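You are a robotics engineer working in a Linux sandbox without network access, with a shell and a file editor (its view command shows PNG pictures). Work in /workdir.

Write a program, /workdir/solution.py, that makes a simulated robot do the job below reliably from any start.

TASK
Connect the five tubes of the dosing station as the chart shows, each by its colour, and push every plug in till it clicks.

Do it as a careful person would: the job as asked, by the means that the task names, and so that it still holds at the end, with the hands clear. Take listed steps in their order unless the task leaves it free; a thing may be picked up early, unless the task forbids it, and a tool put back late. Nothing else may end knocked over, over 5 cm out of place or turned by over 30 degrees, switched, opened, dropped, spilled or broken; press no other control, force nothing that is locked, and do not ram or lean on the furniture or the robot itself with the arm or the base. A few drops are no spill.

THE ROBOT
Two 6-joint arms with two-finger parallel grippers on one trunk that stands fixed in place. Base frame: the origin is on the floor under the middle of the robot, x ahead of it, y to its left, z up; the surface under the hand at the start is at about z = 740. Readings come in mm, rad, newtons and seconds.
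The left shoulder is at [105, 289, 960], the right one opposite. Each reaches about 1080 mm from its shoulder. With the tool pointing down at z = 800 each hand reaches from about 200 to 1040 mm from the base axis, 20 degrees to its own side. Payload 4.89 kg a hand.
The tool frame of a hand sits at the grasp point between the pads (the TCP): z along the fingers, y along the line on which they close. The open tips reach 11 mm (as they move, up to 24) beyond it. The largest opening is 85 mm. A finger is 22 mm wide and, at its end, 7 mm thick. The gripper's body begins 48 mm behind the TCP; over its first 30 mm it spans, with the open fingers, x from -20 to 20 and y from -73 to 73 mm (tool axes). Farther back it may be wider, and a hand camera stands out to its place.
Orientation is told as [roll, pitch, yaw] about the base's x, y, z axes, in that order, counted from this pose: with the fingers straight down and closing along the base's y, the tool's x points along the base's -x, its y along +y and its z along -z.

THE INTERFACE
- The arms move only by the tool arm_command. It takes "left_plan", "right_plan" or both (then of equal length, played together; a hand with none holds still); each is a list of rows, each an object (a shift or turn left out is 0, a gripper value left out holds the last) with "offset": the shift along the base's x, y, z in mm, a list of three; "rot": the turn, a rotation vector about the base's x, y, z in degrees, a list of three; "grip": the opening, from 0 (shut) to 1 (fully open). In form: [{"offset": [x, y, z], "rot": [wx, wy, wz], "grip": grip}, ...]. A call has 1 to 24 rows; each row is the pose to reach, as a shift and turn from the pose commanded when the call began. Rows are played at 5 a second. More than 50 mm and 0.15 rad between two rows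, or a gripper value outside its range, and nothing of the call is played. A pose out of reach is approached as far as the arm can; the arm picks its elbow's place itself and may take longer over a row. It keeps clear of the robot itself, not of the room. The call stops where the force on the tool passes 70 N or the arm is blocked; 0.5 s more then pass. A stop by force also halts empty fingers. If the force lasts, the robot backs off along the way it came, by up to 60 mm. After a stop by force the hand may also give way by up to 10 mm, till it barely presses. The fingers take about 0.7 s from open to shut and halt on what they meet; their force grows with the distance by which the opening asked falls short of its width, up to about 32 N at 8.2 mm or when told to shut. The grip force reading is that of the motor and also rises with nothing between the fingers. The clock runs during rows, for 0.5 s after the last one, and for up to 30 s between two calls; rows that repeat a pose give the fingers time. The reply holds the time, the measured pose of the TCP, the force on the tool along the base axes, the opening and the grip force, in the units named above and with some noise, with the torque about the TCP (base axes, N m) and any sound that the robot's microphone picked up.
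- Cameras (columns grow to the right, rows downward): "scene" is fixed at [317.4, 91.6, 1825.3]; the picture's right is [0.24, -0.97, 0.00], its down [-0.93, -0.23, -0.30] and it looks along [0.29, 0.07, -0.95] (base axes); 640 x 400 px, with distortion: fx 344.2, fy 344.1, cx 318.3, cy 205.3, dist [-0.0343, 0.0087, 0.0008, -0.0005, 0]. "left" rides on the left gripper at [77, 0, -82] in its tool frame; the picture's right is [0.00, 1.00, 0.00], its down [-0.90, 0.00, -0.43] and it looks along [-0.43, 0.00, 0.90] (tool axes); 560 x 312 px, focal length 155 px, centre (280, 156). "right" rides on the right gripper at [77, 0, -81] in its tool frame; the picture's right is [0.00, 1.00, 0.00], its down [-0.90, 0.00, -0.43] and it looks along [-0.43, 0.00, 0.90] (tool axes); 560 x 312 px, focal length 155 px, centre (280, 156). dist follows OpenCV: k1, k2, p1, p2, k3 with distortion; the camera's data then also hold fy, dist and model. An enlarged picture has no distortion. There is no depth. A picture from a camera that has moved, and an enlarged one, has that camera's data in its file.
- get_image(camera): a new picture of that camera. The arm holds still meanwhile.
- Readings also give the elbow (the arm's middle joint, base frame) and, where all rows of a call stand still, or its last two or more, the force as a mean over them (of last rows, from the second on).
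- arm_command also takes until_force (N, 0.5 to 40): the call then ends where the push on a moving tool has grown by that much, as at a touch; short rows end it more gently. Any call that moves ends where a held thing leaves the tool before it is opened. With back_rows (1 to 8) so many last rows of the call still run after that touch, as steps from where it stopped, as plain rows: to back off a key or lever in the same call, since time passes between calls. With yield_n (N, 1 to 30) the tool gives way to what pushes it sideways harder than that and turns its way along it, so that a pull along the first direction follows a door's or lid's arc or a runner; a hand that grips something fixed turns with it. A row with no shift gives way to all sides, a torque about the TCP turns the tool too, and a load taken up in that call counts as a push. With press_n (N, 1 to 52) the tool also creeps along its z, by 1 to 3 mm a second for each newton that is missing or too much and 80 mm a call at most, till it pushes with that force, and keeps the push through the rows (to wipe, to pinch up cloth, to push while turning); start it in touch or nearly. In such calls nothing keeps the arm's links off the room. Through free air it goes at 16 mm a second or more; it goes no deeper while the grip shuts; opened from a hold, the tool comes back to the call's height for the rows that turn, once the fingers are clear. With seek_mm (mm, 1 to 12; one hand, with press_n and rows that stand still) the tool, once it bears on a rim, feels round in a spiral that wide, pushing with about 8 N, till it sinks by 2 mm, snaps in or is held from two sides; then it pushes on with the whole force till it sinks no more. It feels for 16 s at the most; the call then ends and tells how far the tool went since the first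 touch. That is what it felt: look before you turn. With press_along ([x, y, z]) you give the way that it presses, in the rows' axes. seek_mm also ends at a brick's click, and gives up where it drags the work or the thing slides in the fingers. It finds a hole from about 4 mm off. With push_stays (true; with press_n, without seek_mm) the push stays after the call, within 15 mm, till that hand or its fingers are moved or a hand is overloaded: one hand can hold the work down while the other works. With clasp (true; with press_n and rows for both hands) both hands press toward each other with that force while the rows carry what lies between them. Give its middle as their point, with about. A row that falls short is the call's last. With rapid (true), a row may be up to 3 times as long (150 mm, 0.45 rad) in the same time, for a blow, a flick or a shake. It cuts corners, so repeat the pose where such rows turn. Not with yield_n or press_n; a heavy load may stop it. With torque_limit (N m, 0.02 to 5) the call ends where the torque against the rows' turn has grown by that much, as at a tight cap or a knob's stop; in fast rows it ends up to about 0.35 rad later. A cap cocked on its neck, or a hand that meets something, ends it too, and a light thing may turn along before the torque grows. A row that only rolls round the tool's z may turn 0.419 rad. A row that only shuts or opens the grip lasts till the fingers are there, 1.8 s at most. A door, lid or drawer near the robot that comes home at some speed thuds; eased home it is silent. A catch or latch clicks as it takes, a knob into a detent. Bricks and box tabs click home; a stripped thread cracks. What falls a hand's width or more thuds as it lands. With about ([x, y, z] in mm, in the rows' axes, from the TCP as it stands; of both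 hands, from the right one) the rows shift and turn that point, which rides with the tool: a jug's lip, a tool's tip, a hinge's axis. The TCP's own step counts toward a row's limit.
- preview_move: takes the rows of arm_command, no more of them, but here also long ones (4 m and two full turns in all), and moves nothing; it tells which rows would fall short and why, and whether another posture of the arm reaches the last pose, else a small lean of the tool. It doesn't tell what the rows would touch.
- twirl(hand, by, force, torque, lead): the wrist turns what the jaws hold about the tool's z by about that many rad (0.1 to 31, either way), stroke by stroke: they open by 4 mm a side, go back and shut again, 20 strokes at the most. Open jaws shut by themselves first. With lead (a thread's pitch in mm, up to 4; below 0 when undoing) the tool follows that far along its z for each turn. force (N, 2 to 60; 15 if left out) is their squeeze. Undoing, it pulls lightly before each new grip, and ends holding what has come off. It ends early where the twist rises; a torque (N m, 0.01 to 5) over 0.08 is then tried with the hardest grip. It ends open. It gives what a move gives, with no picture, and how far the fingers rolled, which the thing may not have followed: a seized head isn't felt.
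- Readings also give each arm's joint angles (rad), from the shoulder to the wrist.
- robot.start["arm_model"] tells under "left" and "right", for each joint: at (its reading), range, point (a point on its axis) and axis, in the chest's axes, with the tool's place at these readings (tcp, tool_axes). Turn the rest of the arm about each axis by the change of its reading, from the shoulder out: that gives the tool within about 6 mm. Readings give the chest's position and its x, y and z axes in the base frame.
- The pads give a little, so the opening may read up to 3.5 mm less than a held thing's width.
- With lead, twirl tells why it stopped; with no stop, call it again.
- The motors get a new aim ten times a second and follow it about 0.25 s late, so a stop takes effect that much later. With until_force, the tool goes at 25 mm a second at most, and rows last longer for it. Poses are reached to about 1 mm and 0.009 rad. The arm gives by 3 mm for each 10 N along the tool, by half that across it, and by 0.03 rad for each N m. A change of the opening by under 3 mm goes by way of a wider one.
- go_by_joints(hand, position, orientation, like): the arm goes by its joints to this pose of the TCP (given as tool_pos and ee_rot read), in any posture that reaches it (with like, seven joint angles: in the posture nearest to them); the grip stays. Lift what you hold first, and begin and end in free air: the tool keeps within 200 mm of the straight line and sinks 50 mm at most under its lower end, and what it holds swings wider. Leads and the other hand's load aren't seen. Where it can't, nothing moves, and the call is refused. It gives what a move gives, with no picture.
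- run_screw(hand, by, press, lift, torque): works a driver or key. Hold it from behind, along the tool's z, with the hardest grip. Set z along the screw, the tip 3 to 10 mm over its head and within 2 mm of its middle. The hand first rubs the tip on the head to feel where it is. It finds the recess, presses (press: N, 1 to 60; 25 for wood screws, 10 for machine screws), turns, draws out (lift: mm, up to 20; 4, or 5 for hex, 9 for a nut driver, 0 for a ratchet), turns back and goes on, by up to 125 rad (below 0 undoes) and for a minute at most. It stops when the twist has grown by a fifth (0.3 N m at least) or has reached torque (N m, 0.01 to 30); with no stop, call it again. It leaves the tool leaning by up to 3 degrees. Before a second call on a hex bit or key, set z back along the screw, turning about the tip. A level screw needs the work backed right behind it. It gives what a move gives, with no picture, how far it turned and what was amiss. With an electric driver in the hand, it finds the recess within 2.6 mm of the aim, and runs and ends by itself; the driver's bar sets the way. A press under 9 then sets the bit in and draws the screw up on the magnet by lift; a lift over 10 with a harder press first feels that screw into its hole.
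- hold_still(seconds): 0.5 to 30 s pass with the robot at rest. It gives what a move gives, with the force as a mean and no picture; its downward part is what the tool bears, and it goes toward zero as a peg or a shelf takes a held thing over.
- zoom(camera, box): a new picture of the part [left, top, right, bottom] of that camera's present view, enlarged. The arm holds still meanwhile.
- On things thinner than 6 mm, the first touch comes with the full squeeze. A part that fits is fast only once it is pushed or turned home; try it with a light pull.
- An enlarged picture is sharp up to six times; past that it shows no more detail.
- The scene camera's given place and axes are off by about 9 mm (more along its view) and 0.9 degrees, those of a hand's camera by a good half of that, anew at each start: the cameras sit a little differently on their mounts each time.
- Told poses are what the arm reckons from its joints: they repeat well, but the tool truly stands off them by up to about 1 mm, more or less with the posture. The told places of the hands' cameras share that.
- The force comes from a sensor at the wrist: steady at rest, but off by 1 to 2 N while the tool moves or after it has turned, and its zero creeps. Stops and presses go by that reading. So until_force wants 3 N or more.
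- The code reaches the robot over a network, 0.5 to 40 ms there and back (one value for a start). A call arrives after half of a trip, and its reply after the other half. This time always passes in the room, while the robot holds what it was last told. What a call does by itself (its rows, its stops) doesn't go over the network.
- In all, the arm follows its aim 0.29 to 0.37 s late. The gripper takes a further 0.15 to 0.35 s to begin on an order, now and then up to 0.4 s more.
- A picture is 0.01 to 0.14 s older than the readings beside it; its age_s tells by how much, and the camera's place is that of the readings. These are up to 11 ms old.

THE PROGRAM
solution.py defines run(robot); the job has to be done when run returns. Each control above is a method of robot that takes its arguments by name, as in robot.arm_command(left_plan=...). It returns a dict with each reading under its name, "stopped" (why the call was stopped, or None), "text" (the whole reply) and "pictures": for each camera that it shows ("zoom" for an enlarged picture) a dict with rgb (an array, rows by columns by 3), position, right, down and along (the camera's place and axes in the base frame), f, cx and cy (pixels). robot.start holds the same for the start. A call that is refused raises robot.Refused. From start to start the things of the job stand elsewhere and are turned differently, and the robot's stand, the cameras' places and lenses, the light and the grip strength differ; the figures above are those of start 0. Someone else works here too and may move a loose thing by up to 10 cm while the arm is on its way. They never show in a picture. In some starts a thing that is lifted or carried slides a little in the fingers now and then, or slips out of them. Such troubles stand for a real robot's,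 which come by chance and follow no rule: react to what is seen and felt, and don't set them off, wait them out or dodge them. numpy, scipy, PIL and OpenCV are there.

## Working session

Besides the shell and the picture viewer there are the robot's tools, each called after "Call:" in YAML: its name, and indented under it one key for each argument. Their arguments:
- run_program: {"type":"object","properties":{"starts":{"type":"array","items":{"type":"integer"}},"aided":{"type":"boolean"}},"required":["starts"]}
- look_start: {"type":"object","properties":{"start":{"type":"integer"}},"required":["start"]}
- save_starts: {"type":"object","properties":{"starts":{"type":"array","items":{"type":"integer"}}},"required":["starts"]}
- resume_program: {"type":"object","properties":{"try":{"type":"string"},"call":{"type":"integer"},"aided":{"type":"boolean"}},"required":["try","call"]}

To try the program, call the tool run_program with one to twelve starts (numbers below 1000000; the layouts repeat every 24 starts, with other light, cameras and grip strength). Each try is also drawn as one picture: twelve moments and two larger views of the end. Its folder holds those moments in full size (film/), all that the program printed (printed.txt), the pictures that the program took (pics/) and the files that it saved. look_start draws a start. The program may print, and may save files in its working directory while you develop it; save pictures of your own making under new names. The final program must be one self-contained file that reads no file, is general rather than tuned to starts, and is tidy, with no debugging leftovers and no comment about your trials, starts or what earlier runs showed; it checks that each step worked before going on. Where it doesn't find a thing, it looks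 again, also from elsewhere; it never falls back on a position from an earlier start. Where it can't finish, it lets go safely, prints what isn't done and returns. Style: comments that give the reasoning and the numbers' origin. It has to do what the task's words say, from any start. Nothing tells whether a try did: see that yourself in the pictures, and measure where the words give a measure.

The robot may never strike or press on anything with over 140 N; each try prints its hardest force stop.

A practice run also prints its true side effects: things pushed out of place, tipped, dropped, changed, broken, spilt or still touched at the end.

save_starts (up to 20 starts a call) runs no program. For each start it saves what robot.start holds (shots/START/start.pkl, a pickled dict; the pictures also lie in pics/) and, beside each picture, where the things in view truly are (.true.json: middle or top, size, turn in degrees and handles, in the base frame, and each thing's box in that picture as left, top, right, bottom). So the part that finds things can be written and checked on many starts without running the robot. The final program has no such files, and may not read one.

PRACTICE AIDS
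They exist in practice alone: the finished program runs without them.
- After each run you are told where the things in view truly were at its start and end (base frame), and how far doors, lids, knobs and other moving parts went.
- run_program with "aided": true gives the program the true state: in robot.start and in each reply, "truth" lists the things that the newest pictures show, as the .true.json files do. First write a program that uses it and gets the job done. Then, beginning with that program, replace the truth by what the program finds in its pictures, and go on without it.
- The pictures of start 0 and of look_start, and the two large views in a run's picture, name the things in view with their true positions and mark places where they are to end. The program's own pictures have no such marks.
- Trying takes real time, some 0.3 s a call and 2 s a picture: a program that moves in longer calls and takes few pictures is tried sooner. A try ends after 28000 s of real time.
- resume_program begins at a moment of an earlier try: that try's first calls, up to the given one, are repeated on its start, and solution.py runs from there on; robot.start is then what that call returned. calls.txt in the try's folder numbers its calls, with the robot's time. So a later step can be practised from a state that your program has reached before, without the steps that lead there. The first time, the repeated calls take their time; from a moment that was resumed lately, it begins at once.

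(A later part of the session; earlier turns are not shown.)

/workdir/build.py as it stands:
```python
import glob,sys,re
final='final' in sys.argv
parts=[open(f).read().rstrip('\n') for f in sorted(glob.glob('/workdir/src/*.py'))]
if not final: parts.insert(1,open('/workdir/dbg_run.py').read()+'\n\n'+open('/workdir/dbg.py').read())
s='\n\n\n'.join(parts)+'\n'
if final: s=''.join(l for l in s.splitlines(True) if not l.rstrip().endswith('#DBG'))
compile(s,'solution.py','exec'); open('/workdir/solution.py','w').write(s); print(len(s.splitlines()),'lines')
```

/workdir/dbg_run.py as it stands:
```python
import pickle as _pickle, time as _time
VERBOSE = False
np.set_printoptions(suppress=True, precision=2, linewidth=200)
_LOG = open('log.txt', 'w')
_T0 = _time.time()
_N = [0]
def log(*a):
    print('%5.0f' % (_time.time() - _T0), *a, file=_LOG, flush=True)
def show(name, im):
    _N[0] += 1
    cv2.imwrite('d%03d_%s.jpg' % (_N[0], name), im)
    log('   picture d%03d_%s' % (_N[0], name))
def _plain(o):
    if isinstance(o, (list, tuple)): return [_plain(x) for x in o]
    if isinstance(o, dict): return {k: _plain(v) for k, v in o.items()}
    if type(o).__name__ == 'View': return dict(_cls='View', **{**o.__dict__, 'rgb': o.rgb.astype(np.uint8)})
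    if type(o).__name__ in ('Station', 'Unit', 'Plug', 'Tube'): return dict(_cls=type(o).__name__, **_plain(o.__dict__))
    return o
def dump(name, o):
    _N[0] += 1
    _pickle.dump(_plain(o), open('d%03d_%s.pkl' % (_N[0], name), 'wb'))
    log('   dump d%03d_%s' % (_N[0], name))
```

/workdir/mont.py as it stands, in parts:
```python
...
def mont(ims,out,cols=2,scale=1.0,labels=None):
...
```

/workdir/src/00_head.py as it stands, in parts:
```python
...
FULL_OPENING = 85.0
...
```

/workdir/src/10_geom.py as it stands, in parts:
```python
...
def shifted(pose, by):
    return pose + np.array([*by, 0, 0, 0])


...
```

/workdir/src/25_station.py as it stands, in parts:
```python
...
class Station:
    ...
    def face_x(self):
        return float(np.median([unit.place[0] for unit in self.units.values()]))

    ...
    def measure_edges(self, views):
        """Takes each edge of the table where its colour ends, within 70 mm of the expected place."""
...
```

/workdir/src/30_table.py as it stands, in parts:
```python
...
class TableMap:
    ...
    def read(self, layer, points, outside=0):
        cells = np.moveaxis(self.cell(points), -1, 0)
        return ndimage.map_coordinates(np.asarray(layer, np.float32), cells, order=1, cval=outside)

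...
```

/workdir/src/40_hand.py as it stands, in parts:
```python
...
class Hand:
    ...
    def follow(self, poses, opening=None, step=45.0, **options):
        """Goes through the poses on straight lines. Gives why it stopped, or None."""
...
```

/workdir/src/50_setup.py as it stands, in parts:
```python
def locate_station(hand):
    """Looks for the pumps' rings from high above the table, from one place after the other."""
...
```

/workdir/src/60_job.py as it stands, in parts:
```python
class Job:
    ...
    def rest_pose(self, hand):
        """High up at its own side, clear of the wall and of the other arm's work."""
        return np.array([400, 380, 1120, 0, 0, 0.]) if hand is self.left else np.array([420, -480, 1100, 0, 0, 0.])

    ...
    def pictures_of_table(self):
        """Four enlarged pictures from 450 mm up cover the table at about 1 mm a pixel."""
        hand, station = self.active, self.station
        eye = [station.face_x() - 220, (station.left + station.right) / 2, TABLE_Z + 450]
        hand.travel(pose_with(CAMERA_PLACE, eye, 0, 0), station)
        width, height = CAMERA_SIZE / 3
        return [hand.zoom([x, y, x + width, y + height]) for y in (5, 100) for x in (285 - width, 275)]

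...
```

```bash
cd /workdir && cat src/50_setup.py src/60_job.py dbg.py ld.py lg.sh t_held.py t_map.py mk_held.py
```

```text
def locate_station(hand):
    """Looks for the pumps' rings from high above the table, from one place after the other."""
    for x, y, tilt in ((450, 180, 25), (380, 180, 25), (450, 60, 25), (450, 260, 30), (520, 150, 15)):
        hand.follow([pose_with(CAMERA_PLACE, [x, y, 1250], 0, tilt)], opening=0)
        middle = find_pump_rings(hand.look(hand.tcp + hand.tool @ [-30, 0, 300], 2))
        if middle is not None:
            return Station(middle)
    raise Trouble('the station was not found')


def find_sockets(view, unit):
    """Where a unit's holes are, left first, if it stands near its supposed place; else None."""
    offsets = np.array(list(unit.sockets.values()), float)
    for forward in (0, 20, -20, 40, -40, 60):
        seen = find_holes(view, unit.point(-forward, 0, SOCKET_Z), unit.yaw, offsets[0] + 35, 9)
        # All holes are at one height, which tells how far off each is.
        holes = sorted((view.at_height(hole, SOCKET_Z) for hole in seen), key=lambda hole: -hole[1])
        for row in map(np.array, itertools.combinations(holes, len(offsets))):
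            if np.all(np.abs(np.linalg.norm(np.diff(row, axis=0), axis=1) + np.diff(offsets)) < 9):
                return row
    return None


def place_unit(unit, holes):
    unit.place = holes.mean(0)
    if len(holes) > 1:
        unit.yaw = angle_of(holes[0] - holes[-1]) - 90


def scan_unit(hand, unit, station):
    """Finds a unit's place and turn; from elsewhere if a tube hides a hole."""
    for eye, yaw, tilt in (((-200, 0, 110), 0, 30), ((-150, -50, 130), 20, 20), ((-150, 50, 130), -20, 20),
                           ((-240, 0, 90), 0, 40)):
        poses = [pose_with(CAMERA_PLACE, unit.place + eye, yaw, tilt, roll) for roll in (0, 10, 20, 30)]
        free = [pose for pose in poses if hand.clearance(pose, hand.opening, station)[0] > 25]
        if not free:
            continue
        hand.travel(free[0], station)
        view = hand.look(unit.place, 3.5)
        holes = find_sockets(view, unit)
        if holes is not None:
            place_unit(unit, holes)
            if unit.kind == 'can':
                unit.yaw = can_yaw(unit, [view])
            log('scan', unit.name, unit.place.round(1), round(unit.yaw, 1))  #DBG
            return
    raise Trouble('the sockets of the %s were not found' % unit.name)


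def calibrate(hand, station):
    """Finds the error of the camera's mount from the feed unit's holes, seen from six sides."""
    feed = station.units['FEED']
    scan_unit(hand, feed, station)
    sightings = []
    for eye, *angles in (((-230, 0, 110), 0, 35, 0), ((-190, -50, 130), 45, 25, 0), ((-190, 0, 170), 0, 5, 0),
                         ((-190, 50, 130), -45, 25, 0), ((-170, 0, 110), 0, 30, 25), ((-170, 0, 110), 0, 30, -25),
                         ((-200, -30, 120), 25, 25, 15), ((-200, 30, 120), -25, 25, -15)):
        if len(sightings) < 6:
            hand.travel(pose_with(CAMERA_PLACE, feed.place + eye, *angles), station)
            view = hand.look(feed.place, 3)
            holes = find_sockets(view, feed)
            if holes is not None:
                sightings.append((view, view.project(holes)))
    offsets = np.array(list(feed.sockets.values()), float)[:, None]

    def misses(x):
        # The unknowns: the mount's turn and shift, the feed unit's place and turn.
        holes = x[6:9] + offsets * heading(x[9] + 90)
        terms = []
        for view, pixels in sightings:
            view.correct(x[:6])
            terms.append(((view.project(holes) - pixels) * np.linalg.norm(x[6:9] - view.place) / view.f).ravel())
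        # A sighting is good to 0.4 mm; the mount is off by about 0.01 rad and 4 mm, as given.
        return np.concatenate([np.concatenate(terms) / 0.4, x[:3] / 0.01, x[3:6] / 4, [(x[8] - SOCKET_Z) / 0.7]])

    if len(sightings) >= 4:
        fit = least_squares(misses, [0] * 6 + [*feed.place, feed.yaw], x_scale='jac', loss='soft_l1', f_scale=2)
        log('calibrated', hand.name, len(sightings), np.degrees(fit.x[:3]).round(2), fit.x[3:].round(2), 'miss', np.median(np.abs(fit.fun)).round(2), np.abs(fit.fun).max().round(2))  #DBG
        if np.median(np.abs(fit.fun)) < 1:
            hand.fix = fit.x[:6]
            feed.place, feed.yaw = np.array([*fit.x[6:8], SOCKET_Z]), fit.x[9]
            return
    raise Trouble('the %s camera could not be calibrated' % hand.name)
class Job:
    def __init__(self, robot):
        self.left, self.right = self.hands = Hand(robot, 'left'), Hand(robot, 'right')
        self.station = None
        self.active = self.left
        self.seated = set()

    def rest_pose(self, hand):
        """High up at its own side, clear of the wall and of the other arm's work."""
        return np.array([400, 380, 1120, 0, 0, 0.]) if hand is self.left else np.array([420, -480, 1100, 0, 0, 0.])

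    def use(self, hand):
        if hand is not self.active:
            self.active.travel(self.rest_pose(self.active), self.station)
            self.active = hand

    def set_up(self):
        self.right.follow([shifted(self.right.pose, [0, 0, 60]), self.rest_pose(self.right)], FULL_OPENING)
        self.station = station = locate_station(self.left)
        station.measure_edges(self.pictures_of_table())
        for hand, names in ((self.right, ('GUM pump', 'GUM can')), (self.left, ('WATER can', 'DEV pump', 'DEV can'))):
            self.use(hand)
            hand.grip(FULL_OPENING)
            calibrate(hand, station)
            for name in names:
                scan_unit(hand, station.units[name], station)
        station.measure_edges(self.pictures_of_table())
        log('edges', station.front, station.left, station.right)  #DBG

    def pictures_of_table(self):
        """Four enlarged pictures from 450 mm up cover the table at about 1 mm a pixel."""
        hand, station = self.active, self.station
        eye = [station.face_x() - 220, (station.left + station.right) / 2, TABLE_Z + 450]
        hand.travel(pose_with(CAMERA_PLACE, eye, 0, 0), station)
        width, height = CAMERA_SIZE / 3
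        return [hand.zoom([x, y, x + width, y + height]) for y in (5, 100) for x in (285 - width, 275)]

    def survey(self):
        station = self.station
        views = self.pictures_of_table()
        dump('survey', (station, views, sorted(self.seated)))  #DBG
        table = TableMap(views, station, [station.front - 20, station.right - 10], [station.face_x() + 60, station.left + 10])
        tubes = []
        for colour in COLOURS:
            links = [link[1:] for link in CHART if link[0] == colour and not self.seated.issuperset(link[1:])]
            anchors = [station.seated_plug(socket, colour) for link in links for socket in link if socket in self.seated]
            if links:
                tubes += table.find_tubes(colour, len(links), anchors)
        table.count_cover(tubes)
        show('map', draw_map(table, tubes))  #DBG
        return table, tubes

    def choose(self, table, tubes):
        station, options = self.station, []
        for tube in tubes:
            others = table.without(tube)
            for end in (0, 1):
                plug, far = tube.plugs[end], tube.plugs[1 - end]
                if plug is None or plug.socket:
                    continue
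                for colour, *link in CHART:
                    free = [s for s in link if s not in self.seated]
                    if colour != tube.colour or not free:
                        continue
                    if far and far.socket:
                        if far.socket not in link:
                            continue
                        socket, cost = free[0], -1000
                    elif len(free) == 2:
                        is_left = plug.middle[1] > tube.path[-1 if end == 0 else 0][1]
                        socket = link[0 if is_left else 1]
                        cost = np.linalg.norm(plug.middle - station.hole(socket)) * 0.3 + 100 * tube.cover - plug.middle[0] + 500
                    else:
                        continue
                    for hand in self.hands:
                        hole = station.hole(socket)
                        if hand.clearance(pose_with([0, 0, 0], hole + [-20, 0, 15], 0, 10, 20 * (hole[1] > 400)), 20, station)[0] < -50:
                            continue
                        for tilt, roll in itertools.product((10, 17, 24), (0, -7, 7)):
                            pose = hand.unwound(grip_pose(plug.at(GRIP_AT), plug.yaw, tilt, roll, PLUG_OPENING))
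                            room = hand.clearance([backed(pose, d) for d in (0, 50, 110)], PLUG_OPENING, station).min()
                            if room < 3:
                                continue
                            feet = np.array([plug.at(u) + heading(plug.yaw + 90) * v for u in range(-16, 9, 3) for v in (-21, -18, -15, -12, 12, 15, 18, 21)])
                            blocked = table.read(others, feet).mean()
                            options.append((cost + tilt + 2 * abs(roll) + 5 * max(12 - room, 0) + 3000 * blocked + 10 * (hand is not self.active),
                                            hand, plug, pose, socket, far if far and far.socket else None))
        if not options:
            return None
        return min(options, key=lambda o: o[0])

    def put_down(self):
        hand = self.active
        if hand.held:
            hand.follow([shifted(hand.pose, [-50, 0, 0])], until_force=10)
            hand.follow([shifted(hand.pose, UP * (PLUG_Z + 4 - hand.plug().middle[2]))], until_force=6)
            let_go(hand, 30)

    def work(self):
        for _ in range(14):
            table, tubes = self.survey()
            choice = self.choose(table, tubes)
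            if choice is None:
                return
            cost, hand, plug, pose, socket, anchor = choice
            log('CHOICE', round(cost), hand.name, plug, pose, socket)  #DBG
            try:
                self.use(hand)
                pick_plug(hand, plug, pose, self.station)
                carry_to(hand, socket, anchor, self.station)
                line_up(hand, socket, self.station)
                push_home(hand, socket, self.station)
                self.seated.add(socket)
                let_go(hand, 28)
            except Trouble as why:
                log('TROUBLE', why)  #DBG
                self.put_down()


def run(robot):
    job = Job(robot)
    job.set_up()
    job.work()
    print(len(job.seated), 'seated')
def draw_map(m, tubes, marks=()):
    im = np.clip(m.relative * 110, 0, 255).astype(np.uint8)[:, :, ::-1].copy()
    def px(p): return np.round(m.cell(np.asarray(p, float))[..., ::-1]).astype(np.int32)
    for t in tubes:
        cv2.polylines(im, [px(t.path)], False, (0, 0, 255), 1)
        for p in t.plugs:
            if p: cv2.arrowedLine(im, tuple(map(int, px(p.at(-15)))), tuple(map(int, px(p.at(30)))), (0, 255, 0) if not p.socket else (255, 0, 255), 1, tipLength=0.2)
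    for a in marks:
        cv2.polylines(im, [px(a)], False, (255, 255, 0), 1)
    return im[::-1, ::-1].copy()


def draw_fit(view, plug, holes=()):
    im = view.rgb.astype(np.uint8)[:, :, ::-1].copy()
    if plug is not None:
        pts, _, outer, _ = plug_outline(plug, view)
        for p, o in zip(view.project(plug.middle + pts @ plug.axes.T), outer):
            cv2.circle(im, tuple(map(int, np.round(p))), 1, (0, 0, 255) if o else (0, 255, 0), -1)
        cv2.drawMarker(im, tuple(map(int, np.round(view.project(plug.at(NOZZLE_END))))), (255, 0, 255), cv2.MARKER_CROSS, 8)
    for h in holes:
        cv2.drawMarker(im, tuple(map(int, np.round(view.project(h)))), (0, 255, 255), cv2.MARKER_TILTED_CROSS, 8)
    return im
import glob,sys
VERBOSE=False
def log(*a):
    if VERBOSE: print(*a)
def show(*a): pass
for _f in sorted(glob.glob('/workdir/src/*.py'))+['/workdir/dbg.py']:
    exec(compile(open(_f).read(),_f,'exec'))
def mkview(path,fix=np.zeros(6),tcp=None):
    import dv
    p=dv.load(path); A=np.array([p['right'],p['down'],p['along']]).T
    if tcp is None: tcp=p['position']-A@CAMERA_AXES.T@CAMERA_PLACE
    return View(p,tcp,fix)
def dump(*a): pass
def undump(path):
    import pickle
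    def rec(o):
        if isinstance(o,list): return [rec(x) for x in o]
        if isinstance(o,dict):
            d={k:rec(v) for k,v in o.items()}
            if '_cls' in d:
                c=globals()[d.pop('_cls')]; x=c.__new__(c); x.__dict__.update(d)
                if c is View: x.rgb=x.rgb.astype(np.float32)
                return x
            return d
        return o
    return rec(pickle.load(open(path,'rb')))
np.set_printoptions(suppress=True,precision=2,linewidth=170)
#!/bin/bash
# lg.sh dir from to
awk -v a=$2 -v b=$3 '$1>=a && $1<=b' $1/log.txt | sed -E 's/np.float64\(([-0-9]*\.[0-9])[^)]*\)/\1/g; s/([0-9]\.[0-9]{2})[0-9]+/\1/g; s/array//g; s/, socket=None//; s/Plug\(colour=/(c/; s/middle=//; s/until_force/uf/; s/ +/ /g; s/\[ /[/g' | cut -c1-${4:-170}
from ld import *
import pickle,time,sys
from mont import mont
H=pickle.load(open(sys.argv[1],'rb')); ims=[];lab=[]; out=[]
rng=np.random.default_rng(0)
for n,c,z,fix,tcp,w,tilt,d in H:
    v=mkview(z,fix,tcp); st=undump(sorted(glob.glob(d+'/*survey.pkl'))[0])[0]
    res=[]
    for e in [(0,0,0),(4,2,7),(-5,-1,-8)]:
        prior=Plug(c,np.array([-4+e[0],0,18.7+e[1]]),180.,tilt+e[2],180.).moved(v.tool,v.tcp)
        rolls=[0] if w>18.3 else [-25,25]
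        starts=[[a,0,0,0,p,r] for a in range(-12,13,3) for p in (0,-8,8,-16,16) for r in rolls]
        t=time.time(); p=fit_plug(prior,[5,.4,3,1,10,25],starts,(2,1.4,1,.7,.7),[v],st); t=time.time()-t
        res.append(p.moved(v.tool.T,-v.tool.T@v.tcp))
    h=res[0]; dev=max(np.linalg.norm(r.at(30)-h.at(30)) for r in res)
    out.append('%s c%d %.0f %.0f p%.0f r%.0f s%.2f d%.1f'%(n[9:-4],c,h.middle[0],h.middle[2],h.pitch,wrap(h.roll-180),h.score,dev))
print(t)
for i in range(0,len(out),4): print(' | '.join(out[i:i+4]))
from dv import *
from ld import *
import time
ims=[]
for s in [0,2,4,7,9,11,12,13,17,18,19,22]:
    st,V,fl,fr=undump(f'runs/008_start{s}/d001_survey.pkl')
    t=time.time(); m=TableMap(V,st,[st.front-20,st.right-10],[st.face_x()+60,st.left+10])
    T=sum([m.find_tubes(c,n,[]) for c,n in zip(COLOURS,(2,1,2))],[]); m.count_cover(T)
    print(s,'time %.1f'%(time.time()-t),[(t.colour,len(t.path)*5-5,round(t.cost),t.cover,[round(float(p.score),1) if p else None for p in t.plugs]) for t in T])
    ims.append(draw_map(m,T))
mont(ims,'v/a.png',2,0.75)
# collects in-hand views: (run, name, colour, view)
from ld import *
import re,pickle,sys,os
out=[]
for d in sys.argv[2:]:
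    L=open(d+'/log.txt').read().splitlines(); fix={}
    Z=sorted(glob.glob(d+'/pics/*zoom.png')); small=np.array([cv2.resize(cv2.imread(z),(56,31),interpolation=cv2.INTER_AREA) for z in Z],float)
    for l in L:
        m=re.search(r'calibrated (\w+) \d \[([^]]*)\] \[([^]]*)\]',l)
        if m: fix[m[1]]=np.r_[np.radians(np.array(m[2].split(),float)),np.array(m[3].split(),float)[:3]]
        m=re.search(r' (left|right) \d+ rows.* t [0-9.]+ \[([^]]*)\].* w ([0-9.]+)',l)
        if m: hand=m[1]; pose=np.array(m[2].split(),float); w=float(m[3])
        m=re.search(r'CHOICE.*colour=(\d)',l)
        if m: col=int(m[1])
        if 'seen' in l and 'Plug' in l: tilt=pose[4]
        m=re.search(r'picture (d\d+_(aim|badheld))',l)
        if m:
            im=cv2.resize(cv2.imread(f'{d}/{m[1]}.jpg'),(56,31),interpolation=cv2.INTER_AREA)
            z=Z[np.argmin(np.abs(small-im).mean((1,2,3)))]
            out.append((d[5:]+'/'+m[1],col,z,fix[hand],pose[:3],w,tilt,d))
pickle.dump(out,open(sys.argv[1],'wb')); print(len(out))
```

```bash
cd /workdir && python t_map.py 2>&1 | tail -12; cat mont.py; nproc
```

```text
0 time 8.0 [(0, 325, 3, 0.5, [1.0, 1.0]), (0, 330, 7, 0.5, [0.8, 1.0]), (1, 325, 15, 0.0, [0.8, 1.0]), (2, 325, 12, 0.0, [1.0, 1.0]), (2, 325, 13, 0.0, [1.0, 1.0])]
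2 time 6.7 [(0, 325, 4, 0.0, [1.0, 1.0]), (0, 325, 15, 1.0, [1.0, 1.0]), (1, 330, 25, 0.0, [0.7, 0.9]), (2, 325, 11, 0.0, [1.0, 1.0]), (2, 325, 10, 0.0, [1.0, 0.9])]
4 time 7.3 [(0, 330, 4, 0.0, [1.0, 1.0]), (0, 325, 5, 0.0, [1.0, 1.0]), (1, 325, 14, 0.0, [0.9, 0.8]), (2, 325, 32, 0.0, [1.0, 0.9]), (2, 325, 19, 0.0, [1.0, 0.9])]
7 time 6.8 [(0, 325, 7, 0.0, [1.0, 1.0]), (0, 325, 6, 0.0, [1.0, 1.0]), (1, 325, 27, 0.0, [0.7, 0.9]), (2, 325, 11, 0.0, [1.0, 1.0]), (2, 325, 16, 1.0, [1.0, 0.9])]
9 time 7.1 [(0, 325, 2, 0.5, [1.0, 1.0]), (0, 325, 4, 0.5, [1.0, 1.0]), (1, 325, 24, 0.0, [0.7, 0.9]), (2, 325, 16, 0.0, [1.0, 1.0]), (2, 325, 14, 0.0, [0.9, 0.9])]
11 time 6.0 [(0, 325, 11, 1.5, [1.0, 0.9]), (0, 325, 9, 1.5, [1.0, None]), (1, 325, 25, 1.0, [0.6, 0.8]), (2, 325, 8, 0.0, [1.0, 1.0]), (2, 325, 10, 0.0, [1.0, 1.0])]
12 time 6.9 [(0, 325, 4, 0.0, [1.0, 1.0]), (0, 330, 3, 0.0, [1.0, 1.0]), (1, 325, 30, 0.0, [0.9, 0.7]), (2, 325, 9, 0.0, [1.0, 1.0]), (2, 325, 8, 0.0, [1.0, 1.0])]
13 time 7.3 [(0, 325, 2, 0.5, [1.0, 0.9]), (0, 325, 3, 0.5, [0.9, 1.0]), (1, 325, 25, 0.0, [0.9, 0.7]), (2, 325, 10, 0.0, [1.0, 1.0]), (2, 325, 14, 0.0, [1.0, 1.0])]
17 time 6.8 [(0, 325, 5, 0.0, [1.0, 1.0]), (0, 325, 3, 0.0, [1.0, 1.0]), (1, 325, 12, 0.0, [1.0, 0.8]), (2, 325, 6, 0.0, [1.0, 1.0]), (2, 325, 15, 0.0, [1.0, 1.0])]
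18 time 6.1 [(0, 325, 5, 0.0, [1.0, None]), (0, 325, 3, 0.0, [0.9, 1.0]), (1, 330, 24, 1.0, [0.8, 1.0]), (2, 325, 23, 0.0, [1.0, 0.8]), (2, 325, 29, 0.0, [0.9, 1.0])]
19 time 6.4 [(0, 325, 3, 0.0, [1.0, 1.0]), (0, 325, 20, 1.0, [1.0, 1.0]), (1, 325, 24, 0.0, [1.0, None]), (2, 325, 13, 0.0, [1.0, 1.0]), (2, 325, 13, 0.0, [0.9, 1.0])]
22 time 6.8 [(0, 325, 4, 0.0, [1.0, 1.0]), (0, 325, 3, 0.0, [1.0, 1.0]), (1, 325, 18, 0.0, [0.9, 1.0]), (2, 325, 13, 0.0, [1.0, 1.0]), (2, 325, 10, 0.0, [1.0, 1.0])]
import cv2,numpy as np,sys,os
def mont(ims,out,cols=2,scale=1.0,labels=None):
    ims=[cv2.imread(i) if isinstance(i,str) else i for i in ims]
    if scale!=1: ims=[cv2.resize(i,None,fx=scale,fy=scale,interpolation=cv2.INTER_CUBIC if scale>1 else cv2.INTER_AREA) for i in ims]
    H=max(i.shape[0] for i in ims);W=max(i.shape[1] for i in ims)
    rows=(len(ims)+cols-1)//cols
    M=np.zeros((H*rows,W*cols,3),np.uint8)
    for k,i in enumerate(ims):
        i=np.ascontiguousarray(i)
        if i.ndim==2:i=cv2.cvtColor(i,cv2.COLOR_GRAY2BGR)
        if labels: i=i.copy(); cv2.putText(i,str(labels[k]),(3,14),0,0.5,(0,0,255),1)
        M[k//cols*H:k//cols*H+i.shape[0],k%cols*W:k%cols*W+i.shape[1]]=i
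    cv2.imwrite(out,M)
if __name__=='__main__':
    out,cols,scale=sys.argv[1],int(sys.argv[2]),float(sys.argv[3])
    mont(sys.argv[4:],out,cols,scale,[os.path.basename(a)[:-4] for a in sys.argv[4:]])
2
```

View /workdir/v/a.png

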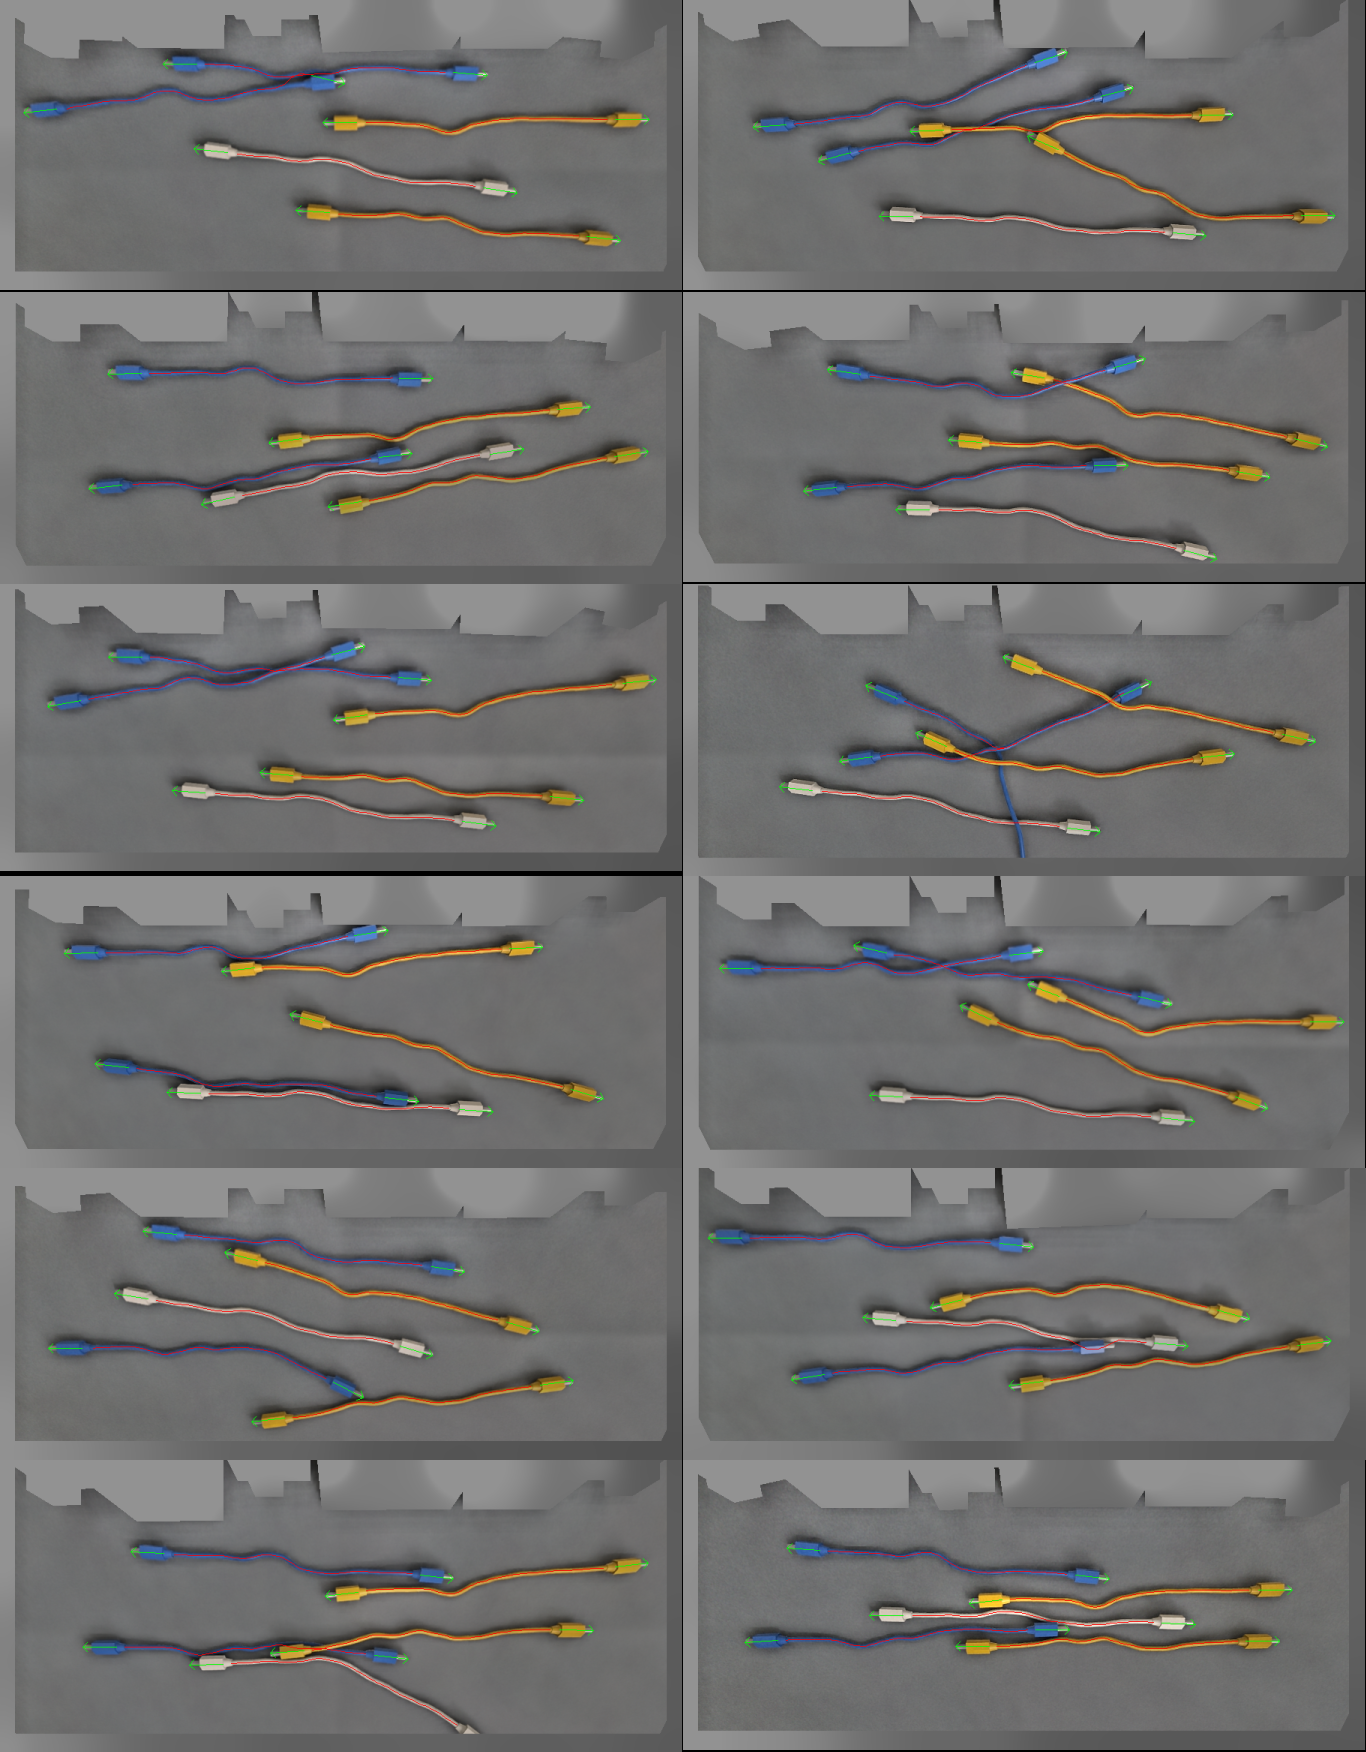

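```bash
cd /workdir && ls runs/009_start3 | head -80 | tr '\n' ' '; python - <<'E'
import glob
from mont import mont
F=sorted(glob.glob('runs/009_start3/*_aim.jpg'))[:6]+sorted(glob.glob('runs/009_start3/*_near.jpg'))[:2]
mont(F,'v/a.png',2,1.0,[f[-12:] for f in F])
E
```

```text
calls.txt d001_survey.pkl d002_map.jpg d003_far.jpg d004_near.jpg d005_aim.jpg d006_aim.jpg d007_survey.pkl d008_map.jpg d009_far.jpg d010_near.jpg d011_aim.jpg d012_aim.jpg d013_survey.pkl d014_map.jpg d015_far.jpg d016_near.jpg d017_aim.jpg d018_aim.jpg d019_survey.pkl d020_map.jpg d021_far.jpg d022_near.jpg d023_aim.jpg d024_aim.jpg d025_survey.pkl d026_map.jpg d027_far.jpg d028_near.jpg d029_aim.jpg d030_aim.jpg d031_survey.pkl d032_map.jpg d033_far.jpg d034_near.jpg d035_aim.jpg d036_aim.jpg d037_survey.pkl d038_map.jpg d039_far.jpg d040_near.jpg d041_aim.jpg d042_aim.jpg d043_survey.pkl d044_map.jpg d045_far.jpg d046_near.jpg d047_aim.jpg d048_aim.jpg d049_survey.pkl d050_map.jpg d051_far.jpg d052_near.jpg d053_aim.jpg d054_aim.jpg d055_survey.pkl d056_map.jpg d057_far.jpg d058_near.jpg d059_aim.jpg d060_aim.jpg d061_survey.pkl d062_map.jpg d063_far.jpg d064_near.jpg d065_aim.jpg d066_aim.jpg d067_survey.pkl d068_map.jpg d069_far.jpg d070_near.jpg d071_badheld.jpg d072_survey.pkl d073_map.jpg d074_far.jpg d075_near.jpg d076_aim.jpg d077_aim.jpg d078_survey.pkl d079_map.jpg 
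```

View /workdir/v/a.png

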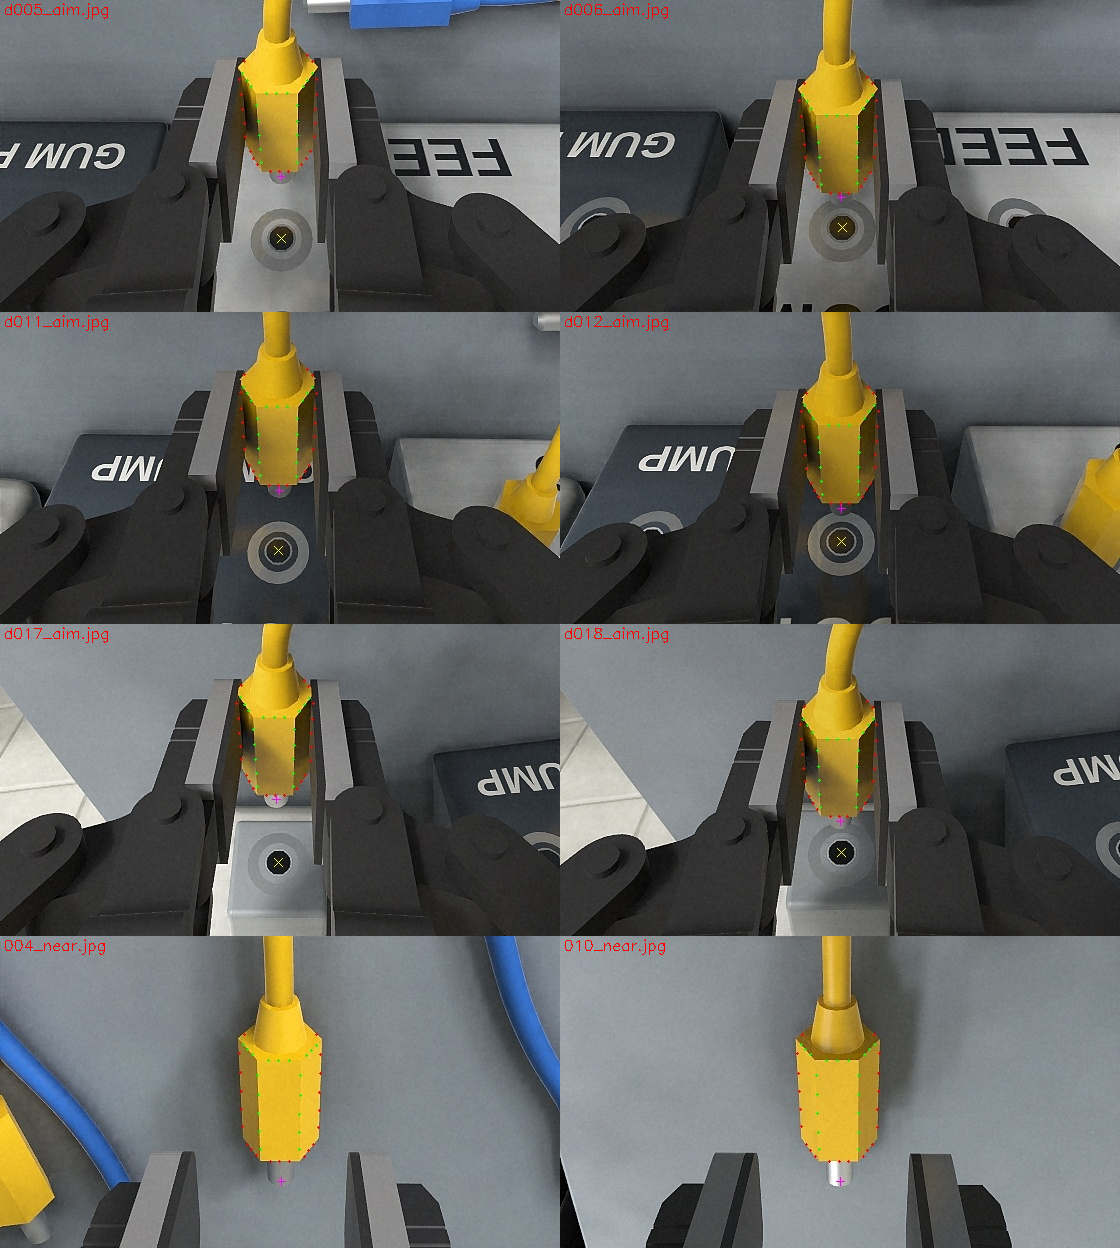

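```bash
cd /workdir && python - <<'E'
s=open('build.py').read()
s=s.replace("s='\\n\\n\\n'.join(parts)","parts+=[open(a).read() for a in sys.argv[1:] if a.endswith('.py')]\ns='\\n\\n\\n'.join(parts)")
open('build.py','w').write(s)
E
cat > x_wall.py <<'E'
def run(robot):
    job=Job(robot); L=job.left
    job.right.follow([shifted(job.right.pose, [0, 0, 60]), job.rest_pose(job.right)], FULL_OPENING)
    job.station=st=locate_station(L)
    st.measure_edges(job.pictures_of_table())
    x=st.face_x()-150
    print('edges',st.front,st.left,st.right)
    print(L.follow([np.array([x,st.left-200,1000,0,0,0.]),np.array([x,st.left-200,1000,90,20,0.]),np.array([x,st.left-120,950,90,70,0.]),np.array([x,st.left-45,950,90,70,0.])]))
    print(L.follow([np.array([x,st.left+60,950,90,70,0.])],step=5,until_force=4))
    tip=L.tcp+L.tool@[-11,0,24]
    print('tip',tip,tip[1]-st.left,L.force)
    L.follow([np.array([x,st.left-120,950,90,70,0.])])
E
python build.py x_wall.py
```

```text
1335 lines
```

Call:
run_program:
  starts: [3,10]

```text
start 3: the program ran to its end; ended at 19 s after 12 calls; force stops 0; side effects: none; picture: runs/010_start3/film.png
truly, at the start (base frame, mm): blue tube middle [666.0, 237.0, 745.0]; blue plug middle [675.0, 425.0, 748.0], turned -3.0 degrees; blue plug middle [670.0, 50.0, 748.0], turned 4.0 degrees; blue tube middle [532.0, 214.0, 745.0]; blue plug middle [511.0, 400.0, 748.0], turned 7.0 degrees; blue plug middle [540.0, 28.0, 748.0], turned -4.0 degrees; white tube middle [483.0, 105.0, 745.0]; white plug middle [473.0, 293.0, 748.0], turned 3.0 degrees; white plug middle [493.0, -82.0, 748.0], turned 3.0 degrees; yellow tube middle [658.0, 0.0, 744.0]; yellow plug middle [679.0, 186.0, 748.0], turned -4.0 degrees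; yellow plug middle [643.0, -187.0, 748.0], turned -5.0 degrees; yellow tube middle [558.0, -1.0, 745.0]; yellow plug middle [602.0, 181.0, 748.0], turned -15.0 degrees; yellow plug middle [507.0, -182.0, 748.0], turned -15.0 degrees; developer pump middle [812.0, 352.0, 796.0], turned -89.0 degrees
truly, at the end (base frame, mm): blue tube middle [666.0, 237.0, 745.0]; blue plug middle [675.0, 425.0, 748.0], turned -3.0 degrees; blue plug middle [670.0, 50.0, 748.0], turned 4.0 degrees; blue tube middle [532.0, 214.0, 745.0]; blue plug middle [511.0, 400.0, 748.0], turned 7.0 degrees; blue plug middle [540.0, 28.0, 748.0], turned -4.0 degrees; white tube middle [483.0, 105.0, 745.0]; white plug middle [473.0, 293.0, 748.0], turned 3.0 degrees; white plug middle [493.0, -82.0, 748.0], turned 3.0 degrees; yellow tube middle [658.0, 0.0, 744.0]; yellow plug middle [679.0, 186.0, 748.0], turned -4.0 degrees; yellow plug middle [643.0, -187.0, 748.0], turned -5.0 degrees; yellow tube middle [558.0, -1.0, 745.0]; yellow plug middle [602.0, 181.0, 748.0], turned -15.0 degrees; yellow plug middle [507.0, -182.0, 748.0], turned -15.0 degrees; developer can middle [820.0, 475.0, 851.0], turned -90.0 degrees
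edges 424.49426972005404 577.9575060033128 -324.04249399668714
None
stopped in row 11 (left hand): the force on the tool changed by as much as was asked; the commanded pose now lies on the row's line, as far along as the tool got
tip [583.46 604.22 952.  ] 26.266608280175774 [ 0.4 -2.   0.8]

start 10: the program ran to its end; ended at 19 s after 12 calls; force stops 0; side effects: none; picture: runs/010_start10/film.png
truly, at the start (base frame, mm): blue tube middle [652.0, 287.0, 745.0]; blue plug middle [647.0, 475.0, 748.0], turned 1.0 degrees; blue plug middle [654.0, 100.0, 748.0], turned 1.0 degrees; blue tube middle [621.0, 170.0, 745.0]; blue plug middle [592.0, 355.0, 748.0], turned 9.0 degrees; blue plug middle [652.0, -15.0, 748.0], turned 9.0 degrees; white tube middle [475.0, 141.0, 745.0]; white plug middle [476.0, 329.0, 748.0], turned -1.0 degrees; white plug middle [473.0, -46.0, 748.0], turned -1.0 degrees; yellow tube middle [600.0, -46.0, 745.0]; yellow plug middle [591.0, 142.0, 748.0], turned 3.0 degrees; yellow plug middle [612.0, -233.0, 748.0], turned 3.0 degrees; yellow tube middle [534.0, -5.0, 745.0]; yellow plug middle [531.0, 183.0, 748.0], turned 1.0 degrees; yellow plug middle [536.0, -192.0, 748.0], turned 1.0 degrees; gum can middle [819.0, -215.0, 851.0], turned -90.0 degrees
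truly, at the end (base frame, mm): blue tube middle [652.0, 287.0, 745.0]; blue plug middle [647.0, 475.0, 748.0], turned 1.0 degrees; blue plug middle [654.0, 100.0, 748.0], turned 1.0 degrees; blue tube middle [621.0, 170.0, 745.0]; blue plug middle [592.0, 355.0, 748.0], turned 9.0 degrees; blue plug middle [652.0, -15.0, 748.0], turned 9.0 degrees; white tube middle [475.0, 141.0, 745.0]; white plug middle [476.0, 329.0, 748.0], turned -1.0 degrees; white plug middle [473.0, -46.0, 748.0], turned -1.0 degrees; yellow tube middle [600.0, -46.0, 745.0]; yellow plug middle [591.0, 142.0, 748.0], turned 3.0 degrees; yellow plug middle [612.0, -233.0, 748.0], turned 3.0 degrees; yellow tube middle [534.0, -5.0, 745.0]; yellow plug middle [531.0, 183.0, 748.0], turned 1.0 degrees; yellow plug middle [536.0, -192.0, 748.0], turned 1.0 degrees; developer can middle [801.0, 481.0, 851.0], turned -86.0 degrees
edges 427.27316429296513 574.3562717409435 -318.6437282590565
None
stopped in row 13 (left hand): the force on the tool changed by as much as was asked; the commanded pose now lies on the row's line, as far along as the tool got
tip [589.93 604.41 952.61] 30.05143894746243 [ 1.  -1.   0.3]
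```

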